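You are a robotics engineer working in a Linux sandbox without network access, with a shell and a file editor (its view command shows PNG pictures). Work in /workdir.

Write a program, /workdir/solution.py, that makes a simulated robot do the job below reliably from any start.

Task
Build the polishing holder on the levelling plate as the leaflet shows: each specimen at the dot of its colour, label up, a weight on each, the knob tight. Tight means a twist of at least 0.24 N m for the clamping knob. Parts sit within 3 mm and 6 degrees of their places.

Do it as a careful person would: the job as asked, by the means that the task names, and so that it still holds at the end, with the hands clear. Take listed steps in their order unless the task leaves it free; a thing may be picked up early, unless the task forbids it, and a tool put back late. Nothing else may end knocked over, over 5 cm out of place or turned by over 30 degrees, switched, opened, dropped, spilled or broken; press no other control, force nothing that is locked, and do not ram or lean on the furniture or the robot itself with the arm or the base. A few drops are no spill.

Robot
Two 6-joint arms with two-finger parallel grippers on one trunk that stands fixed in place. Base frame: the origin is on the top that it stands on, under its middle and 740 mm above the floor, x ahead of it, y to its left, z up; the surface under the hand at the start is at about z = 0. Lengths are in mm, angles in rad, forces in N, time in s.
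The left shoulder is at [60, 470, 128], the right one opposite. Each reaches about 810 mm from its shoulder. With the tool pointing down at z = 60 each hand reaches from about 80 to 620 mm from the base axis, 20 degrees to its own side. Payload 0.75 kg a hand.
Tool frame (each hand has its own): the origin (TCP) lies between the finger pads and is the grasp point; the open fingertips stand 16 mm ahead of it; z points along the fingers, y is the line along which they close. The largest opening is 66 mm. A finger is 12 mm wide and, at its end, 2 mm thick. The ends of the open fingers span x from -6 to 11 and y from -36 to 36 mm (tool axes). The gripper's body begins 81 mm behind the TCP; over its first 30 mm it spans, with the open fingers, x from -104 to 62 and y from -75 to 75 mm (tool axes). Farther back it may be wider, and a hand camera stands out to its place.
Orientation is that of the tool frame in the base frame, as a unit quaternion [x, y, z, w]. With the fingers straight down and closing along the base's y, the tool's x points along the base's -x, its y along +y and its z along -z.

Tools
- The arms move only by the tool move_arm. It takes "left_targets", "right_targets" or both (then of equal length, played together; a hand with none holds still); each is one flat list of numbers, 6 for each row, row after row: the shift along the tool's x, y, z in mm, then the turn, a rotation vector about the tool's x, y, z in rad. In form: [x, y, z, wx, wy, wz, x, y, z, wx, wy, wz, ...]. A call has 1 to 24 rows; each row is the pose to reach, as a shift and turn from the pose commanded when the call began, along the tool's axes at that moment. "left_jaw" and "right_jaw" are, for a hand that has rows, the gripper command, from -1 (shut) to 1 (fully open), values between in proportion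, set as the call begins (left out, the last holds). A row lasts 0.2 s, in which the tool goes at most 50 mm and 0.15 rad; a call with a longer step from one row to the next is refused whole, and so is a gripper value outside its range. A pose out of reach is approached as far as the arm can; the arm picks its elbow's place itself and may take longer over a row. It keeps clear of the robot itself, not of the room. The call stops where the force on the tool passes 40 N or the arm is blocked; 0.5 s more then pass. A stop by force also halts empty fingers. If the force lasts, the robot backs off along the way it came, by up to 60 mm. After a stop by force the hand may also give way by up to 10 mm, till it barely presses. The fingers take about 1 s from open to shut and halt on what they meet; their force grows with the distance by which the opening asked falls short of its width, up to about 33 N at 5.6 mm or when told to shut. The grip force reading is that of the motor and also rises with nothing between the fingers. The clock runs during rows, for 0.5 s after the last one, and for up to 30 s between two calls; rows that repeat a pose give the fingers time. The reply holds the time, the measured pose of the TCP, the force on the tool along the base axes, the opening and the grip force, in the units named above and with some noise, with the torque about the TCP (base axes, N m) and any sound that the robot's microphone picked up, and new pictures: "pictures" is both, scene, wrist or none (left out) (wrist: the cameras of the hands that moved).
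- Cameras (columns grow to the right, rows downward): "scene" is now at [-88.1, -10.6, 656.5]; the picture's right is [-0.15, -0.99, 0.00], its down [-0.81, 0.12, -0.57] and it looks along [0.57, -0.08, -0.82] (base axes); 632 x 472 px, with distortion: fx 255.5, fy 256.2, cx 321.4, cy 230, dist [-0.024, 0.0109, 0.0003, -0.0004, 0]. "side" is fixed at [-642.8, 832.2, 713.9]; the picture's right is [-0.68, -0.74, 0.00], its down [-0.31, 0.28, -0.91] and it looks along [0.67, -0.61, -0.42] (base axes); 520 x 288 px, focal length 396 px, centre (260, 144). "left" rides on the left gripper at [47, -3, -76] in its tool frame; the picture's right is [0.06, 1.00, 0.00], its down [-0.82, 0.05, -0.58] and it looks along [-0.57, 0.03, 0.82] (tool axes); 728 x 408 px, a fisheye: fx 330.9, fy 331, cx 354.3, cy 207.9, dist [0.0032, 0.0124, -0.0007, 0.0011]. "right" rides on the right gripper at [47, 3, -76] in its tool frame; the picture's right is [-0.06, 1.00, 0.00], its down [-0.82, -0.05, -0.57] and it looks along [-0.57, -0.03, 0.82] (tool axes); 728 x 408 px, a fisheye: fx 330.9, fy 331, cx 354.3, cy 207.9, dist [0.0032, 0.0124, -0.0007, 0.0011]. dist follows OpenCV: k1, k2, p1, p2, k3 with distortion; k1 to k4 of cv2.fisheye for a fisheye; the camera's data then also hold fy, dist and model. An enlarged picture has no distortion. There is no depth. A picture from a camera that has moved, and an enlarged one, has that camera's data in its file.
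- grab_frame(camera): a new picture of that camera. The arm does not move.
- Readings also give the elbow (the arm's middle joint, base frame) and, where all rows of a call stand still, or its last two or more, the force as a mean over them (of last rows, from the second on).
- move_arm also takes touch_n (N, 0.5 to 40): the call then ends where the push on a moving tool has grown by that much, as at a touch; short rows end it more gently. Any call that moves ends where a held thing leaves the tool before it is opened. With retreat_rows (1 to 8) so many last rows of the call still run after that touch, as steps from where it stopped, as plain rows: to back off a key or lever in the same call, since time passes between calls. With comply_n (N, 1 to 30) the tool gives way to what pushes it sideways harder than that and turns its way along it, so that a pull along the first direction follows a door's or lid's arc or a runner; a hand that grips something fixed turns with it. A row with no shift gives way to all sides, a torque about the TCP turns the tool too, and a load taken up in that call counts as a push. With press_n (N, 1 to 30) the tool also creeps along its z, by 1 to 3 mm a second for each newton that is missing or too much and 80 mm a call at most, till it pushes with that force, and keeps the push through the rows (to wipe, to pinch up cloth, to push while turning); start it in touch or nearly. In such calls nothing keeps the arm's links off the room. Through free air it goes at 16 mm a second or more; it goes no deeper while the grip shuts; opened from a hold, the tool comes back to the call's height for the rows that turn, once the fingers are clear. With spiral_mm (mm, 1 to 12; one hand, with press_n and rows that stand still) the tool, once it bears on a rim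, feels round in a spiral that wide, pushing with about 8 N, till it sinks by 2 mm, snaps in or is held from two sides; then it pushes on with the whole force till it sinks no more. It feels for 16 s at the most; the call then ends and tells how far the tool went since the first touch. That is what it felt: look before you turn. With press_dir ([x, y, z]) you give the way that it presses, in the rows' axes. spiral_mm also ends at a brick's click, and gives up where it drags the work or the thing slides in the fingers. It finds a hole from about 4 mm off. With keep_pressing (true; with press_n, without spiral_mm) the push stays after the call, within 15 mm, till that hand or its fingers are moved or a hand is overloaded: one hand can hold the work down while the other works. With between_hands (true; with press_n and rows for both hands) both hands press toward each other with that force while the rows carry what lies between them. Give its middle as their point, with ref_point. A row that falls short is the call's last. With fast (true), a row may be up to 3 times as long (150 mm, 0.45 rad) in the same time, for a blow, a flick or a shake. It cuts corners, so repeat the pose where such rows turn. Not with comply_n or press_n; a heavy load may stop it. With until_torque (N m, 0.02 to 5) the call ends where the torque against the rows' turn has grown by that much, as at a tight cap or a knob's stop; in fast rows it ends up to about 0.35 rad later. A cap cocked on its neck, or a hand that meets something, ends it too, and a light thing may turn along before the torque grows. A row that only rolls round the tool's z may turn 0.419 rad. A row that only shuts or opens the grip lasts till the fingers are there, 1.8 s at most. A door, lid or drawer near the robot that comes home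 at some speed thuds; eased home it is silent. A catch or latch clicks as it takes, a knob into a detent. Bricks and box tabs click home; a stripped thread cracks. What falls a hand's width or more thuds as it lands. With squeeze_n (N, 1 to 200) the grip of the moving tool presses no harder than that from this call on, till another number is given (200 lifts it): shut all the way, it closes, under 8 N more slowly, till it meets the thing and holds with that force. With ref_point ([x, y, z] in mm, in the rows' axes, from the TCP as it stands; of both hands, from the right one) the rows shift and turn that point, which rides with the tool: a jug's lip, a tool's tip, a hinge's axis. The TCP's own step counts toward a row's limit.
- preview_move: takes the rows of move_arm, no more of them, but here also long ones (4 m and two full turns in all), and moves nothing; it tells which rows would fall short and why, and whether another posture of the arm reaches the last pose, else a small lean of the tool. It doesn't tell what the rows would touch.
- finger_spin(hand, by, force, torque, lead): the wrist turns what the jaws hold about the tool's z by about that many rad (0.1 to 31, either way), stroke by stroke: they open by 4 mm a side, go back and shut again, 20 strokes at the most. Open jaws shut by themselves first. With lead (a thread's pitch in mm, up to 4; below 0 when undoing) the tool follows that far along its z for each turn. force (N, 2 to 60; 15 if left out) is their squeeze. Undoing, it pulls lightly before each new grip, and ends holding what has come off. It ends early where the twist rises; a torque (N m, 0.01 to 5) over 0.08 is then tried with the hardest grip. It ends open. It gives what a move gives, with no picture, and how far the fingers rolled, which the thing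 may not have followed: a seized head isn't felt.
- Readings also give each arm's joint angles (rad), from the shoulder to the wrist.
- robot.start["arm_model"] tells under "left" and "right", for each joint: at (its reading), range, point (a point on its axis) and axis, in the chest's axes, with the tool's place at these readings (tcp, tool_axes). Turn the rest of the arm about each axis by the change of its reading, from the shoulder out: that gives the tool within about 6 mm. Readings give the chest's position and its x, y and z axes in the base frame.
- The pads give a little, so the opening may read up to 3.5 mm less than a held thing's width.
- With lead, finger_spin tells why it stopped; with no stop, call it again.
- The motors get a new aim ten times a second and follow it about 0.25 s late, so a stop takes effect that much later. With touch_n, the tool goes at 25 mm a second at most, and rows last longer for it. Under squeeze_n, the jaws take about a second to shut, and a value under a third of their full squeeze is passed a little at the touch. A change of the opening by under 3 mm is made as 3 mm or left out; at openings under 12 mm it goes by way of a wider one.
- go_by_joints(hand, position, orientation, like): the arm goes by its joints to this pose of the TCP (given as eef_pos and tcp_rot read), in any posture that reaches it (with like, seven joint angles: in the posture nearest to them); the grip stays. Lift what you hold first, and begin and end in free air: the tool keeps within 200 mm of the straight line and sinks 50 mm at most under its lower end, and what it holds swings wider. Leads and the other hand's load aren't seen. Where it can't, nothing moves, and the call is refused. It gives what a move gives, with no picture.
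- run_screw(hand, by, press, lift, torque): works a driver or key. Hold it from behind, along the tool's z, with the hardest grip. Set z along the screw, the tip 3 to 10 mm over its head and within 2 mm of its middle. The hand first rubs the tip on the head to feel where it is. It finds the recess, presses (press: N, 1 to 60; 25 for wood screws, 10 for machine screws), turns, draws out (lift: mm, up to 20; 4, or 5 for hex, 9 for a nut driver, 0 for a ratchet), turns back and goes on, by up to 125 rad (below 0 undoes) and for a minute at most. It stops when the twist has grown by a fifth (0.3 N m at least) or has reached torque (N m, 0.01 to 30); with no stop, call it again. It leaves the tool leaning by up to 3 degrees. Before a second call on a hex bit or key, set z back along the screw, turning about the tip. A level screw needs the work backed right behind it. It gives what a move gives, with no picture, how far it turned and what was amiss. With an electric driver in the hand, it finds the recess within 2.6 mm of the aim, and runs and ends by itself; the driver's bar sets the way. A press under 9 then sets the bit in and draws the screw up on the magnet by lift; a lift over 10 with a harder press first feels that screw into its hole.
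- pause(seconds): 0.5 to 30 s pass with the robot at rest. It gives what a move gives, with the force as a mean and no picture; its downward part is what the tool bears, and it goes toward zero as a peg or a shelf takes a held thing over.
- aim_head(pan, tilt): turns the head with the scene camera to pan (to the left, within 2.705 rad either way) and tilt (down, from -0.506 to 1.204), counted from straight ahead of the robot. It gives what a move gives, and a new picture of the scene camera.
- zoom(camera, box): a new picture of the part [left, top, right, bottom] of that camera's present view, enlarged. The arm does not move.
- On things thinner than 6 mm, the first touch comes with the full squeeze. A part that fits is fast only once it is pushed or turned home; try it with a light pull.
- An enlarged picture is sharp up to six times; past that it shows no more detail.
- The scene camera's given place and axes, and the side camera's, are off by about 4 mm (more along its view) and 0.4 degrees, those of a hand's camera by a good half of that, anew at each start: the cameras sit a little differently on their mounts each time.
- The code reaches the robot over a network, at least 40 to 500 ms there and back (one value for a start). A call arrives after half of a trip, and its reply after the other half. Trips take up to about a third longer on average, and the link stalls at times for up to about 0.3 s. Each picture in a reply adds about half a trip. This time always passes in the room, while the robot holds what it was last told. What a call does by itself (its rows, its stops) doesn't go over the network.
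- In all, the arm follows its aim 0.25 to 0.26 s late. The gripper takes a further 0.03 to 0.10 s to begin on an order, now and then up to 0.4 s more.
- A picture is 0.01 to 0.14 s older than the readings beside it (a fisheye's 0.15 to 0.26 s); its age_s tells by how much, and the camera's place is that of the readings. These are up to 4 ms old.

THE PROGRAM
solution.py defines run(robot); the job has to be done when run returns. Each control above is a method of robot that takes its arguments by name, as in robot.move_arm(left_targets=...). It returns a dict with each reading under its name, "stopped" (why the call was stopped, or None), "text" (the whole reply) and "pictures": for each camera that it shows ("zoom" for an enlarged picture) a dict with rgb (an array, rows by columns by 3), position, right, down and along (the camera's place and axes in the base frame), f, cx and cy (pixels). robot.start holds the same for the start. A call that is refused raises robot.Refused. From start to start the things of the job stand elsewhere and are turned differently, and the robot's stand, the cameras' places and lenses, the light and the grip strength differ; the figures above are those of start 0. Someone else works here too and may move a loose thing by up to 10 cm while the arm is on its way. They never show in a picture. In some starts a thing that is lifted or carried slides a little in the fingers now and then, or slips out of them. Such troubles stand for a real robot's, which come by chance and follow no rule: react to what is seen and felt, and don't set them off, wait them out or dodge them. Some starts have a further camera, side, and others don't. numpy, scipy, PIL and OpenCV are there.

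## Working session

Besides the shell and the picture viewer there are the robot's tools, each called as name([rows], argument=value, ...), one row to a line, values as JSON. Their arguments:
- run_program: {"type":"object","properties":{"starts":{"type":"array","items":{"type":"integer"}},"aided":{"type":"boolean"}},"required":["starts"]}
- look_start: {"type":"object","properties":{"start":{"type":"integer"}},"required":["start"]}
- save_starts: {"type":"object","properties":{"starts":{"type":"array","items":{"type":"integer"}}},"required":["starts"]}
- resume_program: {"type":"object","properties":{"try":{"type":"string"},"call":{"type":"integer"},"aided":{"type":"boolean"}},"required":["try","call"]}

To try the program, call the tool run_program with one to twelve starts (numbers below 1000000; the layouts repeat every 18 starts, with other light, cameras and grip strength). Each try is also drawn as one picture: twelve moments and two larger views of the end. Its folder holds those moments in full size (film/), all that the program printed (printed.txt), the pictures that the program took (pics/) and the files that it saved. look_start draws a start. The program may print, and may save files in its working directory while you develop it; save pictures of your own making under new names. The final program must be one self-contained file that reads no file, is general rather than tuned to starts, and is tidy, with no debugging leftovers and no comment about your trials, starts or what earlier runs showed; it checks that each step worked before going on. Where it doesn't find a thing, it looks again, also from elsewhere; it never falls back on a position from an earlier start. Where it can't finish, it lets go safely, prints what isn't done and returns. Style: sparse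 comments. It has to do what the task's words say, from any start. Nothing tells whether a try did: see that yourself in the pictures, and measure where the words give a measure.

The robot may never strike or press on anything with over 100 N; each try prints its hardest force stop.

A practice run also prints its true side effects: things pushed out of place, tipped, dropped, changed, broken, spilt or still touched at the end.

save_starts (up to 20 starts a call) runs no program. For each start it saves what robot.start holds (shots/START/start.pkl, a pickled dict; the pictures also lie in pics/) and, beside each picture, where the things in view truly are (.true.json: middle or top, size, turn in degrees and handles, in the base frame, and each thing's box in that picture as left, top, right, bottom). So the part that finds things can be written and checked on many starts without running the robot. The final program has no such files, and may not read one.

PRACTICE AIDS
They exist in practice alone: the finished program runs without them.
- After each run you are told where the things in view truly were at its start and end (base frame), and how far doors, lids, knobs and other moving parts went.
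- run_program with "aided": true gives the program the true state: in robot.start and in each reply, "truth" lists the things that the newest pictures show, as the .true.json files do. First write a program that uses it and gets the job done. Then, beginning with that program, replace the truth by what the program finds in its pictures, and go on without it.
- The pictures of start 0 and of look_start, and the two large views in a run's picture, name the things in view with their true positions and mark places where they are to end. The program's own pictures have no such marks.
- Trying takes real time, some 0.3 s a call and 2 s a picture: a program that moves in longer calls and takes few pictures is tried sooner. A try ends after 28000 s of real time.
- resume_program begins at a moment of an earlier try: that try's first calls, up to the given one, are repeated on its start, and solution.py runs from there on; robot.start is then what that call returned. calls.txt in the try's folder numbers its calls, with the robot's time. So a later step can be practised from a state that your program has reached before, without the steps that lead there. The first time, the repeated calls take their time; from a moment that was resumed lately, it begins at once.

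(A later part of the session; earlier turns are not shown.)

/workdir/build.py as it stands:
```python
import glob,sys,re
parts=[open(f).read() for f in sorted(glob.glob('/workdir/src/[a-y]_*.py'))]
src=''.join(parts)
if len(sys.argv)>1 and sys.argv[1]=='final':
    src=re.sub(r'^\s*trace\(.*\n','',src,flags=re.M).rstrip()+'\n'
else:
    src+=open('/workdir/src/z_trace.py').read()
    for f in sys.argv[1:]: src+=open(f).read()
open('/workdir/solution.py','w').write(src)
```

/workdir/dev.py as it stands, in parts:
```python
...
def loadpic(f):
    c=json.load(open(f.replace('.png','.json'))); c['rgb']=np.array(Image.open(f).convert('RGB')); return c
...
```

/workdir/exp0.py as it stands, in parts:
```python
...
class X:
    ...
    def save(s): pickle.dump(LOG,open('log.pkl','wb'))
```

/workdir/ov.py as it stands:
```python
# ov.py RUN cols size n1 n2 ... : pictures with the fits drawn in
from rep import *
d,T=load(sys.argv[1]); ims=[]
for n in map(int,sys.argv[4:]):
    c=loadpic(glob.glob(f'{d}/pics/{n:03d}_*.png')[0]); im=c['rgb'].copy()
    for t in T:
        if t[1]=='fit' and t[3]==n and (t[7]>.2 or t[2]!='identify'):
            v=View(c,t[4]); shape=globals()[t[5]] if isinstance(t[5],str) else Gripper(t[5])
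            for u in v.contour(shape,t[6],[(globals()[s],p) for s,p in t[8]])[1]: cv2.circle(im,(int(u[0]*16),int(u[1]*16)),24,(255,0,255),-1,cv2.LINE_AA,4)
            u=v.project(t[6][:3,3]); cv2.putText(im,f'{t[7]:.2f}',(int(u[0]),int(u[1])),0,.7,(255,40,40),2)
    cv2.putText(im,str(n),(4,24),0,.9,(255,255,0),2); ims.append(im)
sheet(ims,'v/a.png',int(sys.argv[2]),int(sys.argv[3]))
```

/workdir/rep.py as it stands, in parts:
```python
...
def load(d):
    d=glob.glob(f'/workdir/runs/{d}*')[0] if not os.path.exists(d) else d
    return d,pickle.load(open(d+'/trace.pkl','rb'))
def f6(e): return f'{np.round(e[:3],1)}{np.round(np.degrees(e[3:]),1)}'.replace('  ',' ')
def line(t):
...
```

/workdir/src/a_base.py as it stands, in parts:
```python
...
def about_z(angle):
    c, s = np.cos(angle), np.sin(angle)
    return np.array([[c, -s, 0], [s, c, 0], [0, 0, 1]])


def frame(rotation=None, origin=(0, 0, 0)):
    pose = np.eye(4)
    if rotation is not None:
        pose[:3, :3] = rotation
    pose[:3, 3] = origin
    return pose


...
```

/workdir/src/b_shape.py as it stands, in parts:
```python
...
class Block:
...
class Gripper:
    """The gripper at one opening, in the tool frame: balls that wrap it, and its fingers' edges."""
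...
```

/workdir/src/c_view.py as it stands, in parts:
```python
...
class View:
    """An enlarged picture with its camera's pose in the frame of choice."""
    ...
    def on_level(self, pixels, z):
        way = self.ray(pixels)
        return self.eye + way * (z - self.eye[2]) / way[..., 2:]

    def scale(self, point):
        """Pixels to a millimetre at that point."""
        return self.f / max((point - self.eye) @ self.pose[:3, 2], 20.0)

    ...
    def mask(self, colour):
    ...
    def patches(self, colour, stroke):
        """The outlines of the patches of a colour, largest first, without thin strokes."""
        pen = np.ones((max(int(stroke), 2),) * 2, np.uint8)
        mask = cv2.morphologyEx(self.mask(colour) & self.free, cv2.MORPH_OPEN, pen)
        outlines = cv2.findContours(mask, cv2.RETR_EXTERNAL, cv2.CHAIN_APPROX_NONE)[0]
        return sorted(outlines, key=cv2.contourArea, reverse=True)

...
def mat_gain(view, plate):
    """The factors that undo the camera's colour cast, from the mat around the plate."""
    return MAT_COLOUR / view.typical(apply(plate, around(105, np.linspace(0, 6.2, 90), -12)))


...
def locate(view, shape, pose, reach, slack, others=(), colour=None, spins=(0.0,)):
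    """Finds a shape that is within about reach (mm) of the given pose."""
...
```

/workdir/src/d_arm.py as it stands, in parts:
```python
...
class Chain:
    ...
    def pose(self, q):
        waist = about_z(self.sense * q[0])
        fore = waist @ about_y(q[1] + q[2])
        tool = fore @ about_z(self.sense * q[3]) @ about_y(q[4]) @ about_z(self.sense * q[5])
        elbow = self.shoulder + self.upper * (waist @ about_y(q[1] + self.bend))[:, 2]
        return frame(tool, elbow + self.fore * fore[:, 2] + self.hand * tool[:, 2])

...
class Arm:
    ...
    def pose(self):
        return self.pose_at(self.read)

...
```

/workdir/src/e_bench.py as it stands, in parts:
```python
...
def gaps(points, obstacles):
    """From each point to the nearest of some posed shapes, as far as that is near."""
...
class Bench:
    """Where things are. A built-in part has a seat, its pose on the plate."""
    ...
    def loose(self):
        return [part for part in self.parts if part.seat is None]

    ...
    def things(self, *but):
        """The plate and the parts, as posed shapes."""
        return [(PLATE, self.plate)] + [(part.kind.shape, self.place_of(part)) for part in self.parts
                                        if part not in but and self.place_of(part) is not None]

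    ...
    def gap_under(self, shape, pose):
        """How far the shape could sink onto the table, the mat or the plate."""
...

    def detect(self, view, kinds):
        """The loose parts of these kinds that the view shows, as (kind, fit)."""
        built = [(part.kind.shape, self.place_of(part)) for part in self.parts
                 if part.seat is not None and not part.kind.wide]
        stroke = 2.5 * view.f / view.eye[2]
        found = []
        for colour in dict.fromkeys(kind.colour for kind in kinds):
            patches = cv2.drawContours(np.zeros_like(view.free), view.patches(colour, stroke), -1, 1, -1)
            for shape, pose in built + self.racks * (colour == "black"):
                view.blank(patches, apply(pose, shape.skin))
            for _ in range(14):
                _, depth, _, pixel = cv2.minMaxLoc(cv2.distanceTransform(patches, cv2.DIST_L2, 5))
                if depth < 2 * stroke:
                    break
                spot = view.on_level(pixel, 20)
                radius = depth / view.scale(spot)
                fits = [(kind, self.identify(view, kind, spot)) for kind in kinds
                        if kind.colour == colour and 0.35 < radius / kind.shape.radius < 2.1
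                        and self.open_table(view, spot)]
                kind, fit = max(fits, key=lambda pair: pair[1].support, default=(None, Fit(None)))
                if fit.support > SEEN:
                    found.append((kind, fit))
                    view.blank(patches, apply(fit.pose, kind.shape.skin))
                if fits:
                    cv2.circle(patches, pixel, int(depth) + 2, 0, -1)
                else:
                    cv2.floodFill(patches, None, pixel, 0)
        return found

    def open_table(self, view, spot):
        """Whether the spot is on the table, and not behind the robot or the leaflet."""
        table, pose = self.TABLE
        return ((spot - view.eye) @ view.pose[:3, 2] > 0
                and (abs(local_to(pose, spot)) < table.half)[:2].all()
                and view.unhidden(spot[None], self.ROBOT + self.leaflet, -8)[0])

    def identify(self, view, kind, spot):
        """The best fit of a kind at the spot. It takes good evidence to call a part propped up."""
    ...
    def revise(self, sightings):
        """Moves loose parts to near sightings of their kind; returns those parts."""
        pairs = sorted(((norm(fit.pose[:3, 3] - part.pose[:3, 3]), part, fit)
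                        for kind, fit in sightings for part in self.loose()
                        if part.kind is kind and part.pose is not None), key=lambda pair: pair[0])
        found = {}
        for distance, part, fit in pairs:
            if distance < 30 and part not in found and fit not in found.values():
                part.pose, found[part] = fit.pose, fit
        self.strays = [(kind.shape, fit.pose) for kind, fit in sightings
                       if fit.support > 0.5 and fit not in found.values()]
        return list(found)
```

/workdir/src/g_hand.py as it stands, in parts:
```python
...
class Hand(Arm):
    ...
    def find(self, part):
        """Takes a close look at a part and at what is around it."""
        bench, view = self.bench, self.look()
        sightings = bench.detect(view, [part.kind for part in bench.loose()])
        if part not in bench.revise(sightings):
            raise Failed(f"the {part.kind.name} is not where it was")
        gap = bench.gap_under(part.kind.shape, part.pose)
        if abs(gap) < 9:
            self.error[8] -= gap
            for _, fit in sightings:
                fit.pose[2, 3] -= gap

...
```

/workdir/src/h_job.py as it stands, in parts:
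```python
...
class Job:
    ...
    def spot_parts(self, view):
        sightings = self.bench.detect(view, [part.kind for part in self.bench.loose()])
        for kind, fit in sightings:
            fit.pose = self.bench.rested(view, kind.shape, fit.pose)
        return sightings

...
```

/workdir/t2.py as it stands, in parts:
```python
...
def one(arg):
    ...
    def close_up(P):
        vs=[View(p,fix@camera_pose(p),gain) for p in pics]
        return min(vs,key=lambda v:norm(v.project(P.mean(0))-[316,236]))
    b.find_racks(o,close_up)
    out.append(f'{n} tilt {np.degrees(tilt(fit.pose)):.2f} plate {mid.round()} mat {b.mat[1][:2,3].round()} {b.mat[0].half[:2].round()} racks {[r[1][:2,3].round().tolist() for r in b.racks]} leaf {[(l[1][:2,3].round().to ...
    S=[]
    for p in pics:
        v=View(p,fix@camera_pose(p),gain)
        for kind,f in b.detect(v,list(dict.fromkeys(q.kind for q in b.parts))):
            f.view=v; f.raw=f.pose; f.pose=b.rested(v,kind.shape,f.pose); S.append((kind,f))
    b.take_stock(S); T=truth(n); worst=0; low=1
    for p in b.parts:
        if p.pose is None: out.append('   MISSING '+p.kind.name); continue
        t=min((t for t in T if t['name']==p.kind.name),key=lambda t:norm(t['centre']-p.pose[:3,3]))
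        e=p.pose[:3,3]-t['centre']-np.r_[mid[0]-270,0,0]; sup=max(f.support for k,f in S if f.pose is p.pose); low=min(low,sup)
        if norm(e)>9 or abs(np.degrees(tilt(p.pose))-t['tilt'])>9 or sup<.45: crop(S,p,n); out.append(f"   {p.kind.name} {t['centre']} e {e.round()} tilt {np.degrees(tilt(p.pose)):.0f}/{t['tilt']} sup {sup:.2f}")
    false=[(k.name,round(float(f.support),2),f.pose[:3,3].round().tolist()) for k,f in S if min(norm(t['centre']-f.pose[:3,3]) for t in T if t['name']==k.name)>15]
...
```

```bash
cd /workdir && wc -l src/*; python3 rep.py 013 0 40 survey calibrate find_racks plan travel follow; python3 rep.py 013 33 36 fit; python3 ov.py 013 3 440 $(python3 rep.py 013 0 36 calibrate | awk '{print $1}' | uniq | head -5) 34
```

```text
   99 src/a_base.py
  147 src/b_shape.py
  261 src/c_view.py
  182 src/d_arm.py
  263 src/e_bench.py
  125 src/f_plan.py
  281 src/g_hand.py
  163 src/h_job.py
   35 src/z_trace.py
 1556 total
1 travel left room 0 h0
2 follow [-2.1 2.3 -2.1][-0.9 0.1 0.1]
2 travel right room 0 h0
3 follow [-2.6 -1.9 -1.9][ 0.7 0.2 -0.1]
6 fit find_racks #6 RACK [ 370.5 -242.8   33.5] t0.1 s0.71
7 fit find_racks #7 RACK [ 381.2 -243.1   18.7] t0.1 s0.52
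7 fit find_racks #6 RACK [ 326.3 -248.9    9.9] t0.0 s0.32
8 fit find_racks #8 RACK [ 320.4 -242.4   19. ] t0.0 s0.33
8 fit find_racks #6 RACK [437.3  56.   66.1] t0.0 s0.08
9 fit find_racks #9 RACK [486.5  59.4  22.1] t0.0 s0.05
9 fit find_racks #6 RACK [436.1 -87.9  66.3] t0.0 s0.09
10 fit find_racks #10 RACK [ 475.7 -102.8   16.9] t0.0 s0.08
16 survey spe[256, 192, 0] gre[246, -231, 1] bla[195, -172, 1] yel[199, -359, 0] red[252, -386, 1] blu[195, -269, 0] whi[263, -143, 0] spa[272, 373, 24] gui[467, 326, 0] cla[289, 322, 0] loa[452, -296, 0] loa[465, -351, 0] loa[460, -203, 0] loa[320, -314, 0] loa[320, -244, 0] loa[321, -174, 0]
16 travel right room 71 h0
17 follow [-5.4 3.4 -3.6][-0.4 -0. -0.1]
18 fit calibrate #18 30.0 [ 212.3 -111.6  132.5] t171.7 s0.90
18 fit calibrate #18 PLATE [272.5 -16.8  16.5] t1.7 s0.69
18 travel right room 61 h0
19 follow [1.2 1.3 0.4][-0.4 -0.1 0.3]
20 fit calibrate #20 50.2 [182.4 -41.3 126. ] t171.7 s0.97
20 fit calibrate #20 PLATE [270.7 -13.9  20.4] t0.2 s0.65
20 travel right room 31 h0
21 follow [-0.8 1.2 0.6][0.4 0.1 0. ]
22 fit calibrate #22 39.9 [295.4 -98.9 118.4] t171.1 s0.94
22 fit calibrate #22 PLATE [272.1 -12.1  20.5] t0.1 s0.74
22 travel right room 30 h0
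23 follow [-0.1 1.5 -0.1][-0.2 -0.2 0.4]
24 fit calibrate #24 33.8 [233.5 -83.2 100.1] t171.5 s0.91
24 fit calibrate #24 PLATE [271.4 -13.2  19.6] t0.1 s0.65
24 travel right room 31 h0
25 follow [-2.7 -1.7 1. ][ 1.1 -0.5 -0. ]
25 travel left room 69 h0
26 follow [-7.8 -3.2 -2.6][ 0.3 -0.1 -0.3]
27 fit calibrate #27 30.0 [212.2  87.7 129.5] t171.6 s0.93
27 fit calibrate #27 PLATE [273.7   4.9  16.6] t2.7 s0.59
27 travel left room 53 h0
28 follow [-1.2 -2.6 1.4][-0.3 0. -0.2]
29 fit calibrate #29 50.2 [300.1  77.4 122.6] t171.2 s0.98
29 fit calibrate #29 PLATE [273.7 -14.7  18.9] t0.4 s0.80
29 travel left room 31 h0
30 follow [2.7 0.1 0.5][-0. -0.2 0.2]
31 fit calibrate #31 39.9 [188.9  17.  116.2] t171.3 s0.96
31 fit calibrate #31 PLATE [270.9 -12.9  18.6] t0.5 s0.84
31 travel left room 31 h0
32 follow [-0.6 -0.9 -1.2][0.1 0.2 0.2]
33 fit calibrate #33 33.8 [234.6  59.4  95.3] t171.5 s0.95
33 fit calibrate #33 PLATE [272.  -13.5  19.9] t0.2 s0.86
33 PLAN specimen disc left lean 0 cost 0.2/0.0 final True
33 travel left room 26 h0
34 follow [0.1 0.2 2.2][-0.6 -0.1 -0. ]
37 follow [-0.4 -0. -0.9][ 0.2 0.2 -0. ]
37 travel left room 73 h0
38 follow [ 0.2 3.4 -2.5][-1.1 0.4 -0.3]
33 fit calibrate #33 33.8 [234.6  59.4  95.3] t171.5 s0.95
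33 fit calibrate #33 PLATE [272.  -13.5  19.9] t0.2 s0.86
35 fit identify #35 DISC [280.8   1.8  34.8] t3.9 s0.14
35 fit identify #35 SPECIMEN [256.1 192.   20.1] t0.6 s0.51
35 fit identify #35 SPECIMEN [256.2 189.2  21.8] t164.6 s0.52
35 fit identify #35 SPECIMEN [195.7 197.4  20.8] t90.2 s0.24
35 fit identify #35 SPECIMEN [199.  191.4  32. ] t120.7 s0.24
35 fit identify #35 SPECIMEN [226.5 194.4  22.9] t89.9 s0.15
35 fit identify #35 SPECIMEN [230.2 197.7  26.8] t151.4 s0.18
35 fit identify #35 SPECIMEN [283.7 145.   22.2] t89.9 s0.15
35 fit identify #35 SPECIMEN [272.1 140.3  27.1] t119.3 s0.27
35 fit identify #35 SPECIMEN [286.5 195.6  20.7] t90.0 s0.16
35 fit identify #35 SPECIMEN [307.8 192.7  32. ] t62.1 s0.21
35 fit identify #35 SPECIMEN [312.1 195.5  24.2] t89.7 s0.25
35 fit identify #35 SPECIMEN [311.9 194.4  31.3] t116.5 s0.29
35 fit identify #35 SPECIMEN [200.3 202.8  31.9] t90.1 s0.17
35 fit identify #35 SPECIMEN [202.6 206.7  35.7] t111.6 s0.18
35 fit identify #35 SPECIMEN [261.1  81.6  36.6] t90.1 s0.16
35 fit identify #35 SPECIMEN [250.4  74.8  31.7] t25.5 s0.25
35 fit identify #35 SPECIMEN [242.6 172.4  25.7] t90.0 s0.12
35 fit identify #35 SPECIMEN [229.1 168.3  29.2] t124.9 s0.18
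35 fit identify #35 SPECIMEN [239.1 167.3  16.7] t90.0 s0.15
35 fit identify #35 SPECIMEN [241.2 163.4  23.1] t125.7 s0.23
35 fit identify #35 SPECIMEN [329.1  20.4  37.8] t90.1 s0.20
35 fit identify #35 SPECIMEN [332.2  36.8  31.3] t22.7 s0.22
35 fit identify #35 SPECIMEN [264.4 196.4  25.2] t90.0 s0.05
35 fit identify #35 SPECIMEN [248.1 194.5  21.7] t25.6 s0.07
35 fit identify #35 KNOB [257.  190.   15.9] t178.7 s0.17
35 fit identify #35 KNOB [252.3 192.3  21.8] t156.3 s0.13
35 fit identify #35 SPECIMEN [ 333.5 -249.2   19. ] t0.2 s0.41
35 fit identify #35 SPECIMEN [ 329.9 -233.7   24.4] t150.9 s0.40
35 fit identify #35 WEIGHT [ 322.9 -184.9   28.9] t0.3 s0.55
35 fit identify #35 WEIGHT [ 323.2 -184.8   29.5] t25.2 s0.38
35 fit identify #35 WEIGHT [ 322.9 -184.9   28.9] t0.3 s0.55
35 fit identify #35 WEIGHT [ 323.2 -184.8   29.5] t25.2 s0.38
35 fit identify #35 WEIGHT [ 322.9 -184.9   28.9] t0.3 s0.55
35 fit identify #35 WEIGHT [ 323.2 -184.8   29.5] t25.2 s0.38
35 fit identify #35 WEIGHT [ 322.9 -184.9   28.9] t0.3 s0.55
35 fit identify #35 WEIGHT [ 323.2 -184.8   29.5] t25.2 s0.38
35 fit identify #35 WEIGHT [ 322.9 -184.9   28.9] t0.3 s0.55
35 fit identify #35 WEIGHT [ 323.2 -184.8   29.5] t25.2 s0.38
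35 fit identify #35 WEIGHT [ 322.9 -184.9   28.9] t0.3 s0.55
35 fit identify #35 WEIGHT [ 323.2 -184.8   29.5] t25.2 s0.38
35 fit identify #35 SPECIMEN [ 336.2 -342.7   25.2] t90.0 s0.00
35 fit identify #35 SPECIMEN [ 335.7 -336.9   27.8] t156.2 s0.23
35 fit identify #35 WEIGHT [ 326.4 -279.1   30.9] t0.0 s0.26
35 fit identify #35 WEIGHT [ 327.9 -286.1   30.3] t24.7 s0.35
35 fit identify #35 WEIGHT [ 326.4 -279.1   30.9] t0.0 s0.26
35 fit identify #35 WEIGHT [ 327.9 -286.1   30.3] t24.7 s0.35
35 fit identify #35 WEIGHT [ 326.4 -279.1   30.9] t0.0 s0.26
35 fit identify #35 WEIGHT [ 327.9 -286.1   30.3] t24.7 s0.35
35 fit identify #35 WEIGHT [ 326.4 -279.1   30.9] t0.0 s0.26
35 fit identify #35 WEIGHT [ 327.9 -286.1   30.3] t24.7 s0.35
35 fit identify #35 WEIGHT [ 326.4 -279.1   30.9] t0.0 s0.26
35 fit identify #35 WEIGHT [ 327.9 -286.1   30.3] t24.7 s0.35
35 fit identify #35 WEIGHT [ 326.4 -279.1   30.9] t0.0 s0.26
35 fit identify #35 WEIGHT [ 327.9 -286.1   30.3] t24.7 s0.35Traceback (most recent call last):
  File "/workdir/ov.py", line 5, in <module>
    c=loadpic(glob.glob(f'{d}/pics/{n:03d}_*.png')[0]); im=c['rgb'].copy()
              ~~~~~~~~~~~~~~~~~~~~~~~~~~~~~~~~~~~~^^^
IndexError: list index out of range
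```

```bash
cd /workdir && ls runs/013_start4/pics/*.png | xargs -n1 basename | tr '\n' ' '; head -12 runs/013_start4/calls.txt | cut -c1-150
```

```text
000_left.png 000_right.png 000_scene.png 000_side.png 001_scene.png 005_zoom.png 006_zoom.png 007_zoom.png 008_zoom.png 009_zoom.png 010_zoom.png 011_zoom.png 012_zoom.png 013_zoom.png 015_zoom.png 016_zoom.png 017_zoom.png 019_zoom.png 022_zoom.png 024_zoom.png 027_zoom.png 029_zoom.png 033_zoom.png 036_zoom.png 038_zoom.png 041_zoom.png 043_zoom.png 048_zoom.png 050_zoom.png 051_zoom.png 053_zoom.png 054_zoom.png 056_zoom.png 059_zoom.png 064_zoom.png 065_zoom.png 067_zoom.png 068_zoom.png 069_zoom.png 071_zoom.png 074_zoom.png 079_zoom.png 080_zoom.png 081_zoom.png 083_zoom.png 084_zoom.png 086_zoom.png 089_zoom.png 093_zoom.png 094_zoom.png 096_zoom.png 097_zoom.png 098_zoom.png 100_zoom.png 102_zoom.png 1 1.1 s aim_head
2 5.2 s move_arm
3 7.7 s move_arm
4 7.8 s zoom
5 8.5 s zoom
6 8.7 s zoom
7 8.9 s zoom
8 9.0 s zoom
9 9.2 s zoom
10 9.4 s zoom
11 9.5 s zoom
12 14.2 s zoom
```

```bash
cd /workdir && python3 - <<'E'
s=open('rep.py').read()
s=s.replace("def f6(e)","""def zooms(d,T):
    files=sorted(glob.glob(d+'/pics/*_zoom.png'),key=lambda f:int(os.path.basename(f).split('_')[0]))
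    calls=[t[0] for t in T if t[1]=='call' and t[2]=='zoom']
    return dict(zip(calls[::-1],files[::-1]))
def f6(e)""")
open('rep.py','w').write(s)
s=open('ov.py').read()
s=s.replace("glob.glob(f'{d}/pics/{n:03d}_*.png')[0]","zooms(d,T)[n]")
open('ov.py','w').write(s)
E
python3 ov.py 013 3 440 18 22 27 33 35 6
```

```text
(no output)
```

View /workdir/v/a.png

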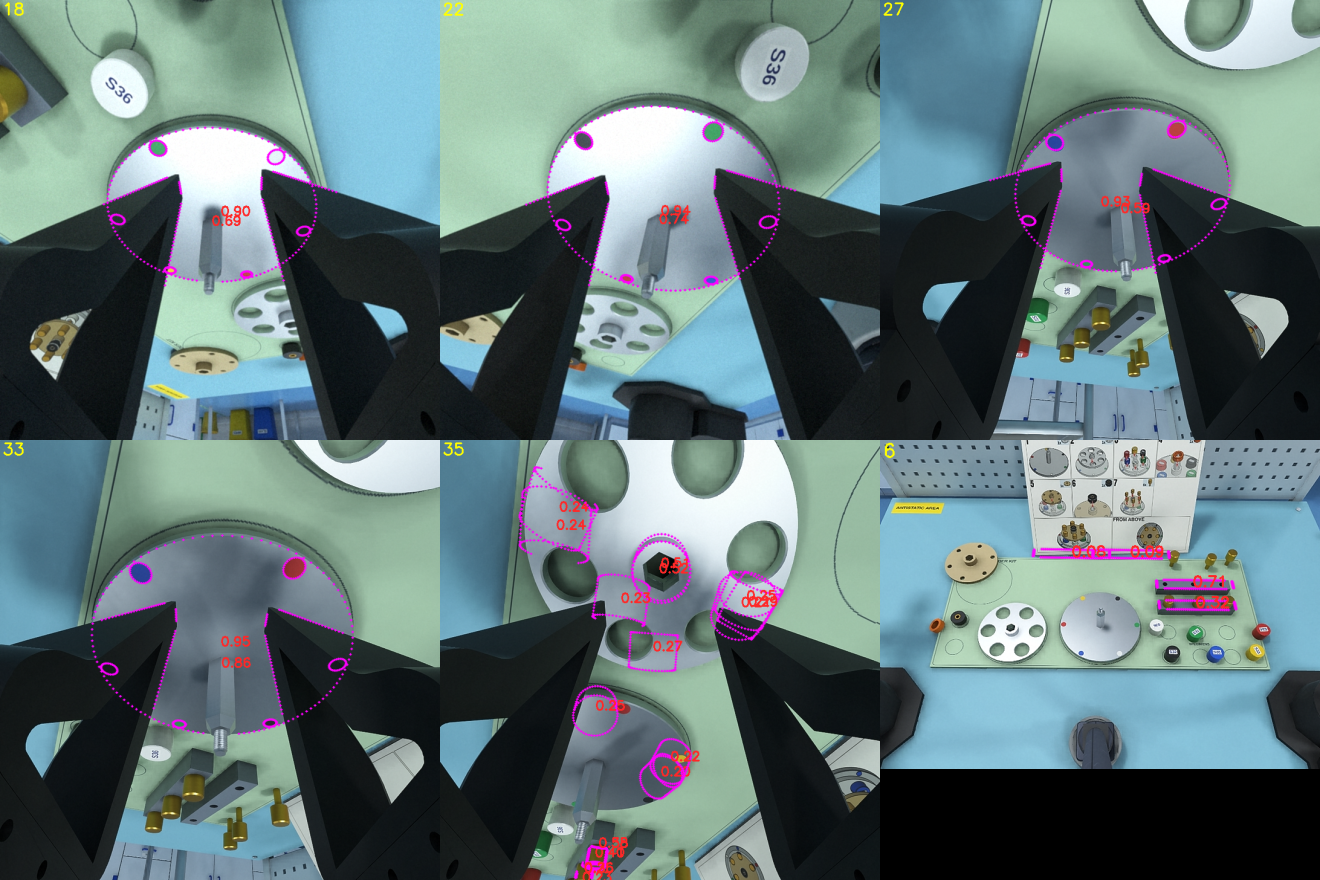

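```bash
cd /workdir && python3 - <<'E'
p='src/e_bench.py'; s=open(p).read()
s=s.replace('''    def detect(self, view, kinds):
        """The loose parts of these kinds that the view shows, as (kind, fit)."""
''','''    def detect(self, view, middle=(0, 0, 0), radius=2000):
        """The loose parts that the view shows around a point, as (kind, fit)."""
        kinds = list(dict.fromkeys(part.kind for part in self.loose()))
''')
s=s.replace('''                radius = depth / view.scale(spot)
                fits = [(kind, self.identify(view, kind, spot)) for kind in kinds
                        if kind.colour == colour and 0.35 < radius / kind.shape.radius < 2.1
                        and self.open_table(view, spot)]
''','''                fits = [(kind, self.identify(view, kind, spot)) for kind in kinds
                        if kind.colour == colour and 0.35 < depth / view.scale(spot) / kind.shape.radius < 2.1
                        and norm(spot - middle) < radius and self.open_table(view, spot)]
''')
s=s.replace('''        self.strays = [(kind.shape, fit.pose) for kind, fit in sightings
                       if fit.support > 0.5 and fit not in found.values()]
''','''        self.strays = [(kind.shape, fit.pose) for kind, fit in sightings
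                       if fit.support > 0.5 and gaps(fit.pose[None, :3, 3], self.things())[0] > 8]
''')
open(p,'w').write(s)
p='src/g_hand.py'; s=open(p).read()
s=s.replace('''        sightings = bench.detect(view, [part.kind for part in bench.loose()])
''','''        kind, sightings = part.kind, bench.detect(view, part.pose[:3, 3], 130)
        if kind.wide:
            fit = locate(view, kind.shape, part.pose, 25, (10, 0.1, 0.1), spins=(-0.06, 0, 0.06))
            sightings += [(kind, fit)] * (fit.support > 0.4)
''')
s=s.replace('''f"the {part.kind.name} is not where it was")
        gap = bench.gap_under(part.kind.shape, part.pose)''','''f"the {kind.name} is not where it was")
        gap = bench.gap_under(kind.shape, part.pose)''')
open(p,'w').write(s)
p='src/h_job.py'; s=open(p).read()
s=s.replace("self.bench.detect(view, [part.kind for part in self.bench.loose()])","self.bench.detect(view)")
open(p,'w').write(s)
p='t2.py'; s=open(p).read()
s=s.replace("b.detect(v,list(dict.fromkeys(q.kind for q in b.parts)))","b.detect(v)")
open(p,'w').write(s)
E
python3 build.py
```

```text
(no output)
```

run_program(starts=[4])

```text
start 4: the program ran to its end; ended at 346 s after 236 calls; force stops 0; side effects: none; picture: runs/014_start4/film.png
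truly, at the start (base frame, mm): specimen disc middle [253.0, 195.0, 20.0], turned -90.0 degrees; guide disc middle [462.0, 330.0, 19.0], turned 167.0 degrees; spacer ring middle [268.0, 376.0, 12.0], turned 8.0 degrees; green specimen middle [246.0, -228.0, 20.0], turned -56.0 degrees; load weight middle [320.0, -170.0, 32.0], turned -90.0 degrees; black specimen middle [195.0, -170.0, 20.0], turned -90.0 degrees; load weight middle [320.0, -240.0, 32.0], turned -90.0 degrees; yellow specimen middle [200.0, -357.0, 20.0], turned -163.0 degrees; load weight middle [320.0, -310.0, 32.0], turned -90.0 degrees; red specimen middle [254.0, -384.0, 20.0], turned 94.0 degrees; load weight middle [460.0, -199.0, 31.0], turned -154.0 degrees; blue specimen middle [195.0, -267.0, 20.0], turned -91.0 degrees; load weight middle [452.0, -292.0, 31.0], turned 68.0 degrees; white specimen middle [263.0, -140.0, 20.0], turned 106.0 degrees; load weight middle [466.0, -347.0, 31.0], turned 130.0 degrees; clamping knob middle [285.0, 325.0, 17.0], turned -90.0 degrees
truly, at the end (base frame, mm): specimen disc middle [270.0, -10.0, 32.0], turned -91.0 degrees; guide disc middle [462.0, 330.0, 19.0], turned 167.0 degrees; spacer ring middle [268.0, 376.0, 12.0], turned 8.0 degrees; green specimen middle [269.0, -66.0, 32.0], turned -42.0 degrees; load weight middle [320.0, -170.0, 32.0], turned -90.0 degrees; black specimen middle [319.0, -38.0, 32.0], turned 91.0 degrees; load weight middle [320.0, -240.0, 32.0], turned -90.0 degrees; yellow specimen middle [319.0, 18.0, 32.0], turned -48.0 degrees; load weight middle [320.0, -310.0, 32.0], turned -90.0 degrees; red specimen middle [270.0, 47.0, 32.0], turned -15.0 degrees; load weight middle [460.0, -199.0, 31.0], turned -154.0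 degrees; blue specimen middle [221.0, 19.0, 32.0], turned -132.0 degrees; load weight middle [452.0, -292.0, 31.0], turned 68.0 degrees; white specimen middle [263.0, -140.0, 20.0], turned 106.0 degrees; load weight middle [466.0, -347.0, 31.0], turned 130.0 degrees; clamping knob middle [285.0, 325.0, 17.0], turned -90.0 degrees
the black specimen does not sit right
the blue specimen is not where it was
the white specimen is not where it was
the white specimen is not where it was
the white specimen is not where it was
Traceback (most recent call last):
  File "solution.py", line 1556, in run
    _run(robot)
    ~~~~^^^^^^^
  File "solution.py", line 1524, in run
    Job(robot).run()
    ~~~~~~~~~~~~~~^^
  File "solution.py", line 1512, in run
    self.move(part)
    ~~~~~~~~~^^^^^^
  File "solution.py", line 1455, in move
    hand.find(part)
    ~~~~~~~~~^^^^^^
  File "solution.py", line 1234, in find
    raise Failed(f"the {kind.name} is not where it was")
<run_path>.Failed: the white specimen is not where it was
```

```bash
cd /workdir && python3 rep.py 014 | cut -c1-150; python3 rep.py 014 survey | cut -c1-120
```

```text
33 PLAN specimen disc left lean 0 cost 0.2/0.0 final True
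35 PLAN specimen disc left lean 0 cost 0.2/0.0 final True
37 fit take #37 DISC [256.6 192.   20. ] t0.0 s0.78
38 take [-0.5 -0.2 -0.7]
43 fit sight #43 DISC [270.9 -13.  120. ] t0.3 s0.75
43 sight [ 0.5 -0.4 0.1][ 0.1 -0.  0.2] s0.75 hold [ 3.   0.1 16.7] ax [ 0. -0. -1.]
46 fit sight #46 DISC [273.3 -12.5  89.2] t0.8 s0.69
46 sight [-0.2 -0. -0.1][-0. -0. 0.] s0.69 hold [ 3.   0.1 16.7] ax [ 0. -0. -1.]
48 lined [ 0.5 -0.1 59.3] 0.2
49 lower 43 [-0.  -0.5 45.5]
50 lower 27 [ 0.3  0.  27.1]
51 lower 11 [ 0.4 -0.1 12.7]
52 lower -2 [ 0.6  0.2 -0.6]
56 fit check #56 DISC [271.6 -12.9  31.6] t0.1 s0.88
56 CHECK specimen disc [-0.  0.1 -0.4][ 0.1 -0.1 -0.1] s0.88
56 PLAN green specimen right lean 0 cost 0.1/0.1 final True
58 PLAN green specimen right lean 0 cost 0.0/0.0 final True
60 fit take #60 SPECIMEN [ 247.  -230.    18.1] t1.4 s0.49
61 take [-1.4 -0.3 -0.6]
65 fit sight #65 DISC [271.2 -12.7  32.3] t0.1 s0.75
65 sight [ 0.5 -0.4 -0.3][ 0.1 -0.  0.2] s0.75 hold [ 4.3 -0.1 16.5] ax [-0.03  0.02 -1.  ]
67 fit sight #67 DISC [272.  -12.9  32.1] t0.1 s0.70
67 sight [-0.2 -0.1 -0.1][0. 0.1 0.1] s0.70 hold [ 4.4 -0.1 16.3] ax [-0.03  0.02 -1.  ]
71 lined [-0.1  0.  15.9] 0.2
72 lower -0 [ 0.  -0.   0.1]
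73 lower -2 [ 0.1 -0.  -0.5]
76 fit sight #76 DISC [271.6 -13.2  32. ] t0.0 s0.74
76 sight [0.1 0.2 0. ][-0. -0.  0.1] s0.74 hold [ 4.4 -0.1 16.3] ax [-0.03  0.02 -1.  ]
76 fit check #76 SPECIMEN [270.6 -69.3  31.6] t0.5 s0.57
76 CHECK green specimen [-0.5 -0.3 -0.4][ 0.1 -0.5 -0. ] s0.57
76 PLAN black specimen right lean 0 cost 0.0/0.0 final True
78 PLAN black specimen right lean 0 cost 0.0/0.0 final True
80 fit take #80 SPECIMEN [ 195.9 -171.8   20. ] t0.4 s0.51
82 take [-1.1  0.2 -0. ]
86 fit sight #86 DISC [271.4 -13.3  32.9] t0.1 s0.59
86 sight [ 0.3 0.3 -1. ][0.1 0.1 0.2] s0.59 hold [ 4.1 -0.1 17.6] ax [-0.   -0.01 -1.  ]
88 fit sight #88 DISC [271.6 -12.7  31.8] t0.2 s0.65
88 sight [ 0.1 -0.2 0.1][-0.1 0.1 0. ] s0.65 hold [ 4.1 -0.  17.6] ax [ 0.   -0.01 -1.  ]
89 lined [ 0.2 -0.5 14.9] 0.4
90 lower -1 [ 0.9  0.7 -0.9]
91 lower -2 [ 0.   1.2 -0.8]
94 fit sight #94 DISC [271.7 -13.5  32.1] t0.2 s0.71
94 sight [-0.3 0.2 -0.1][ 0.2 -0.1 -0.1] s0.71 hold [ 4.1 -0.  17.6] ax [ 0.   -0.01 -1.  ]
94 fit check #94 SPECIMEN [319.6 -39.1  27.7] t0.7 s0.45
94 CHECK black specimen [-0.3 2.4 -4.3][-0.6 -0.2 0. ] s0.45
94 TROUBLE the black specimen does not sit right
103 PLAN black specimen right lean 12 cost 0.6/0.4 final True
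105 PLAN black specimen right lean 12 cost 0.5/0.3 final True
107 fit take #107 SPECIMEN [317.7 -40.3  35.8] t26.3 s0.52
109 take [-1.3  0.1 -1.6]
114 fit sight #114 DISC [271.5 -12.9  31.5] t0.1 s0.61
114 sight [ 0.1 -0.2 0.5][ 0.1 -0. -0.1] s0.61 hold [-0.5 -1.1 23.1] ax [-0.25  0.08 -0.96]
116 fit sight #116 DISC [272.  -13.   32.3] t0.3 s0.55
116 sight [-0.1 0.1 -0.6][-0.1 0.3 0.1] s0.55 hold [-0.6 -1.  23.1] ax [-0.27  0.12 -0.95]
120 lined [-0.1  0.2 16.8] 0.1
121 lower 1 [-0.6  0.6  0.2]
122 lower -2 [-0.3  1.  -1. ]
125 fit sight #125 DISC [271.3 -13.2  31.8] t0.2 s0.61
125 sight [-0.1 -0.2 0.3][ 0.1 -0.2 -0.3] s0.61 hold [-0.6 -1.  23.1] ax [-0.27  0.12 -0.95]
125 fit check #125 SPECIMEN [319.6 -41.6  30.7] t0.2 s0.59
125 CHECK black specimen [-0.2 -0.2 -1.3][0.2 0. 0. ] s0.59
125 PLAN yellow specimen right lean 0 cost 0.4/0.1 final True
127 PLAN yellow specimen right lean 0 cost 0.3/0.0 final True
129 fit take #129 SPECIMEN [ 200.5 -359.3   20.8] t0.5 s0.63
130 take [-0.2  0.2 -1.4]
134 fit sight #134 DISC [271.1 -13.3  32.8] t0.1 s0.63
134 sight [ 0.7 0.1 -0.9][ 0.  0.1 -0.1] s0.63 hold [ 2.9 -0.  18.8] ax [-0.   -0.01 -1.  ]
136 fit sight #136 DISC [271.4 -13.3  32.2] t0.1 s0.64
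136 sight [ 0.2 0.2 -0.3][ 0.1 0.1 -0. ] s0.64 hold [ 2.2 -0.  19.8] ax [-0.05  0.   -1.  ]
139 lined [-0.4 -0.  16.7] 0.1
140 lower 1 [-1.  -0.4  1.7]
141 lower -2 [-0.8  0.3 -0.5]
144 fit sight #144 DISC [271.5 -13.   32.2] t0.1 s0.69
144 sight [ 0.1 0.2 -0.3][-0.1 0.  0.1] s0.69 hold [ 2.2 -0.  19.8] ax [-0.05  0.   -1.  ]
144 fit check #144 SPECIMEN [320.5  14.5  30.2] t0.2 s0.70
144 CHECK yellow specimen [ 0.2 -0. -1.8][ 0.2 0.1 -0. ] s0.70
144 PLAN red specimen right lean 12 cost 0.6/0.3 final True
146 PLAN red specimen right lean 12 cost 0.5/0.1 final True
148 PLAN red specimen right lean 12 cost 0.5/0.1 final True
150 fit take #150 SPECIMEN [ 254.9 -386.7   20.4] t0.3 s0.88
151 take [-0.5  0.5 -1.4]
155 fit sight #155 DISC [271.8 -13.3  33.3] t0.3 s0.58
155 sight [-0.  0.5 -1.5][-0.2 0.2 0. ] s0.58 hold [ 1.9 -0.1 18.2] ax [ 0.22 -0.   -0.98]
157 fit sight #157 DISC [271.7 -12.9  31.8] t0.3 s0.52
157 sight [ 0.1 -0.  0.1][-0.1 0.3 -0.1] s0.52 hold [ 1.8 -0.1 18.3] ax [ 0.22 -0.   -0.98]
160 lined [-0.3  0.3 14.5] 0.4
161 lower -2 [0.7 0.9 6.5]
163 fit sight #163 DISC [272.3 -12.3  31.9] t0.1 s0.43
163 sight [-0.7 -0.7 -0. ][-0.1 0.1 0.1] s0.43 hold [ 1.9 -0.1 18.2] ax [ 0.22 -0.   -0.98]
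167 lined [ 0.4 -0.2 16. ] 0.1
168 lower 0 [-0.  -0.8 -1.1]
169 lower -2 [ 0.4  0.2 -1.3]
172 fit sight #172 DISC [271.3 -13.4  32.3] t0.1 s0.56
172 sight [ 0.2 0.4 -0.3][-0. -0.1 0.1] s0.56 hold [ 1.9 -0.1 18.2] ax [ 0.22 -0.   -0.98]
172 fit check #172 SPECIMEN [272.5  43.1  30.1] t1.0 s0.69
172 CHECK red specimen [ 0.4 0.2 -1.9][-1. -0.3 0. ] s0.69
172 PLAN blue specimen right lean 0 cost 0.2/0.2 final True
174 PLAN blue specimen right lean 0 cost 0.1/0.0 final True
176 TROUBLE the blue specimen is not where it was
185 PLAN blue specimen right lean 0 cost 0.1/0.1 final True
187 PLAN blue specimen right lean 0 cost 0.0/0.0 final True
189 fit take #189 SPECIMEN [ 195.7 -268.1   20. ] t0.2 s0.55
190 take [ 1.4 -0.5 -0.6]
194 fit sight #194 DISC [271.7 -12.8  30.8] t0.4 s0.58
194 sight [-0.4 -0.6 1.1][ 0.3 -0.2 0.1] s0.58 hold [ 0.4 -0.3 18.6] ax [-0.06 -0.   -1.  ]
196 fit sight #196 DISC [271.7 -13.1  31.8] t0.2 s0.53
196 sight [-0.2 -0.1 0.1][ 0.1 -0.2 0.1] s0.53 hold [ 0.7 -0.1 17.9] ax [-0.06 -0.   -1.  ]
202 lined [ 0.4 -0.  15.4] 0.1
203 lower -1 [1.7 1.2 6.4]
204 lower -2 [1.6 1.2 6.2]
206 fit sight #206 DISC [271.3 -13.3  32.3] t0.2 s0.53
206 sight [-0. -0. -0.5][ 0. -0.2 0.4] s0.53 hold [ 0.7 -0.1 17.8] ax [-0.07 -0.   -1.  ]
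207 lined [-0.1  0.4 14.5] 0.4
208 lower -2 [ 0.8  0.9 -1.3]
209 lower -2 [ 0.6  0.3 -1.1]
212 fit sight #212 DISC [271.5 -12.8  32. ] t0.1 s0.63
212 sight [ 0. -0.2 -0. ][-0.1 0.1 0.2] s0.63 hold [ 0.7 -0.1 17.8] ax [-0.07 -0.   -1.  ]
212 fit check #212 SPECIMEN [223.   15.5  30.8] t0.3 s0.66
212 CHECK blue specimen [-0.3 0.1 -1.2][ 0.2 -0.1 -0. ] s0.66
212 PLAN white specimen right lean 0 cost 0.0/0.0 final True
214 TROUBLE the white specimen is not where it was
223 PLAN white specimen right lean 0 cost 0.1/0.1 final True
225 TROUBLE the white specimen is not where it was
234 PLAN white specimen right lean 0 cost 0.1/0.1 final True
236 TROUBLE the white specimen is not where it was
16 survey spe[256, 192, 0] gre[246, -231, 1] bla[195, -172, 1] yel[199, -359, 0] red[252, -386, 1] blu[195, -269, 0] whi
103 survey bla[318, -40, 26] yel[199, -359, 0] red[252, -386, 1] blu[194, -269, 0] whi[263, -143, 0] spa[272, 372, 24] g
185 survey blu[194, -269, 0] whi[263, -143, 0] spa[272, 373, 24] gui[467, 326, 0] cla[289, 322, 0] loa[465, -351, 0] loa
223 survey whi[263, -143, 0] spa[272, 373, 24] gui[467, 326, 0] cla[289, 322, 0] loa[465, -351, 0] loa[452, -296, 0] loa
234 survey whi[263, -143, 0] spa[272, 373, 24] gui[467, 326, 0] cla[289, 322, 0] loa[465, -351, 0] loa[452, -296, 0] loa
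```

```bash
cd /workdir && python3 ov.py 014 3 460 60 94 176 214 134 194
```

```text
(no output)
```

View /workdir/v/a.png

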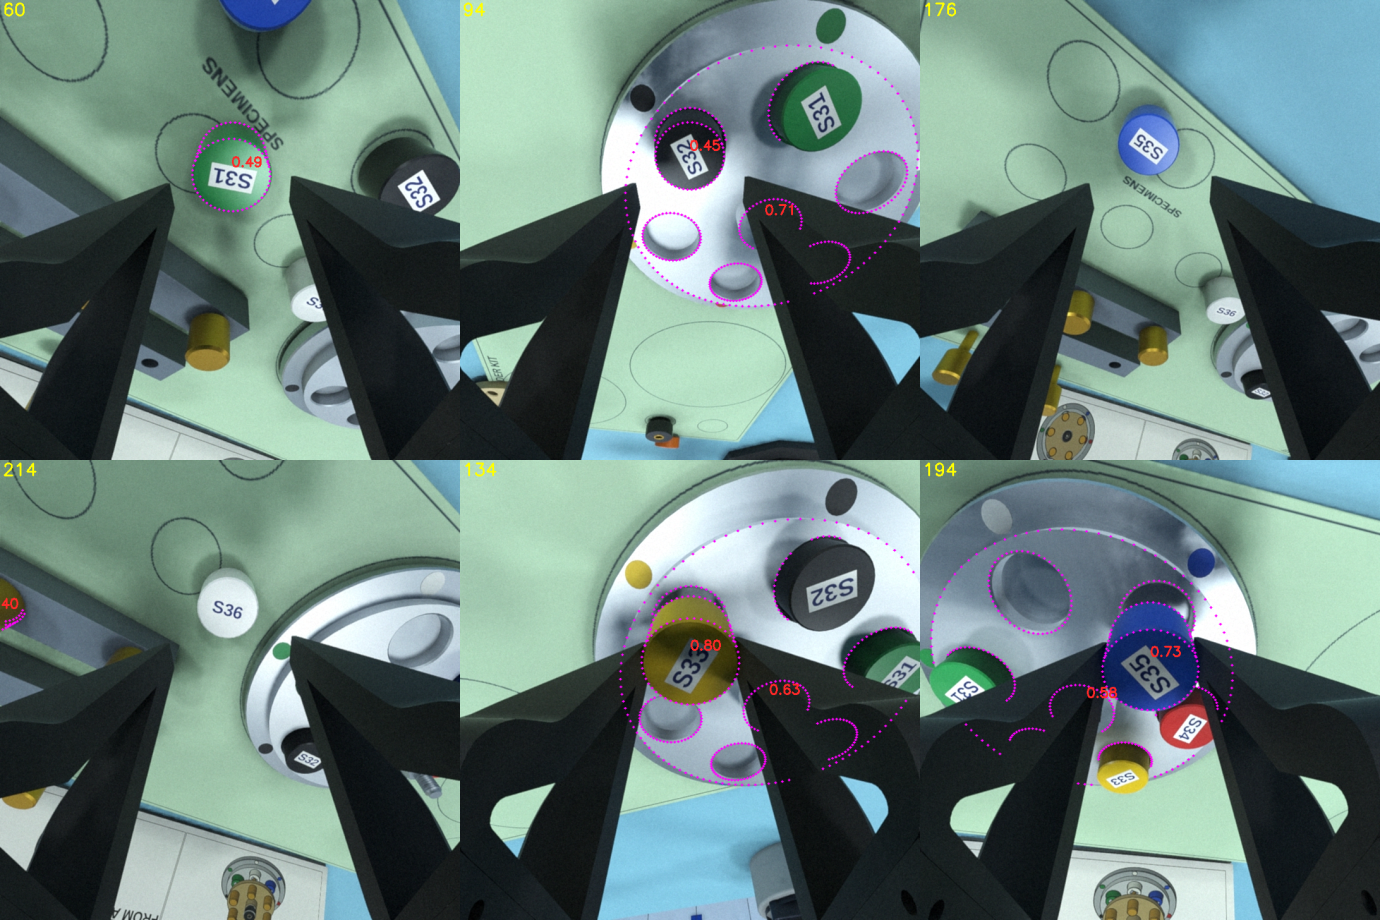

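```bash
cd /workdir && cat > v4.py <<'E'
from rep import *
d,T=load('014'); Z=zooms(d,T)
def hsv(c): return cv2.cvtColor(np.float32([[c]])/255,cv2.COLOR_RGB2HSV)[0,0].round(2)
for t in T:
    if t[1]=='fit' and t[2]=='calibrate' and t[5]=='PLATE':
        v=View(loadpic(Z[t[3]]),t[4]); 
        for f in Gripper(40).fingers: pass
        print(t[3],mat_gain(v,t[6]))
for n,pts in ((176,[(362,190),(362,265),(200,200),(600,100)]),(214,[(360,200),(360,262),(200,40),(420,100),(680,230)]),(94,[(100,100),(360,560)]),(60,[(100,300),(600,50)])):
    im=loadpic(Z[n])['rgb']
    print(n,[(im[y-3:y+3,x-3:x+3].mean((0,1)).round().tolist(),hsv(im[y-3:y+3,x-3:x+3].mean((0,1))).tolist()) for x,y in pts])
E
python3 v4.py | sed 's/\([0-9]\.[0-9][0-9]\)[0-9]*/\1/g'
```

```text
18 [1.24 1.2  1.12]
20 [1.36 1.38 1.21]
22 [1.36 1.36 1.23]
24 [1.33 1.23 1.21]
27 [1.93 1.77 1.54]
29 [1.31 1.26 1.14]
31 [1.79 1.72 1.52]
33 [1.92 1.81 1.59]
176 [([88.0, 124.0, 219.0], [223.63, 0.60, 0.86]), ([94.0, 127.0, 216.0], [223.75, 0.56, 0.85]), ([137.0, 172.0, 150.0], [142.57, 0.20, 0.67]), ([118.0, 178.0, 202.0], [197.11, 0.41, 0.79])]
214 [([221.0, 235.0, 237.0], [189.61, 0.07, 0.93]), ([221.0, 235.0, 237.0], [187.42, 0.07, 0.93]), ([114.0, 146.0, 125.0], [140.94, 0.21, 0.56]), ([116.0, 150.0, 129.0], [142.78, 0.23, 0.58]), ([189.0, 207.0, 216.0], [200.92, 0.11, 0.85])]
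94 [([184.0, 227.0, 198.0], [139.36, 0.18, 0.88]), ([183.0, 225.0, 198.0], [141.41, 0.18, 0.87])]
60 [([63.0, 80.0, 81.0], [183.16, 0.21, 0.31]), ([127.0, 164.0, 142.0], [144.07, 0.21, 0.63])]
```

```bash
cd /workdir && cat > v5.py <<'E'
from rep import *
d,T=load('014'); Z=zooms(d,T)
t=[t for t in T if t[1]=='fit' and t[3]==214][0]
v=View(loadpic(Z[214]),t[4],np.array([1.33,1.23,1.21]))
im=v.rgb.copy(); im[v.mask('white')>0]=(255,0,255)
Image.fromarray(cv2.resize(im,None,fx=.6,fy=.6)).save('v/a.png')
print([(cv2.contourArea(p),cv2.boundingRect(p)) for p in v.patches('white',7)][:6])
E
python3 v5.py; python3 rep.py 014 214 214 fit | head -5
```

```text
[(36348.0, (175, 556, 343, 172)), (14441.5, (510, 226, 218, 121)), (11657.5, (388, 299, 132, 220)), (10704.0, (438, 174, 290, 116)), (8258.5, (312, 172, 98, 110)), (6612.5, (0, 516, 105, 132))]
214 fit identify #214 WEIGHT [ 311.  -236.4   27. ] t0.4 s0.11
214 fit identify #214 WEIGHT [ 336.9 -252.7   24.8] t58.8 s0.40
```

```bash
cd /workdir && cat >> v5.py <<'E'
b=Bench(); b.plate=frame(about_z(np.pi/6),(271.6,-13,20)); b.mat=Block(320,760,16),frame(None,(320,-13,0))
for p in b.parts[:6]: p.seat=frame(None,(0,0,12))
print(v.eye, v.on_level((360,227),20), b.open_table(v,v.on_level((360,227),20)))
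print([(k.name,f.support,f.pose[:3,3]) for k,f in b.detect(v,np.array([263,-143,20]),130)])
print(v.mask('white').mean())
for c in [t for t in T if t[1]=='call' and t[0]==213]: print(c[4]['right_width'])
E
python3 v5.py | tail -4
```

```text
[ 225.01 -167.77  175.63] [ 265.31 -142.89   20.  ] True
[('white specimen', 0.9071235398746627, array([ 265.09, -142.95,   18.93])), ('white specimen', np.float64(0.384902256345809), array([222.88, -51.11,  31.06])), ('white specimen', 0.3657879900668199, array([299.02, -77.26,  32.34]))]
0.17249954715614058
42.2
```

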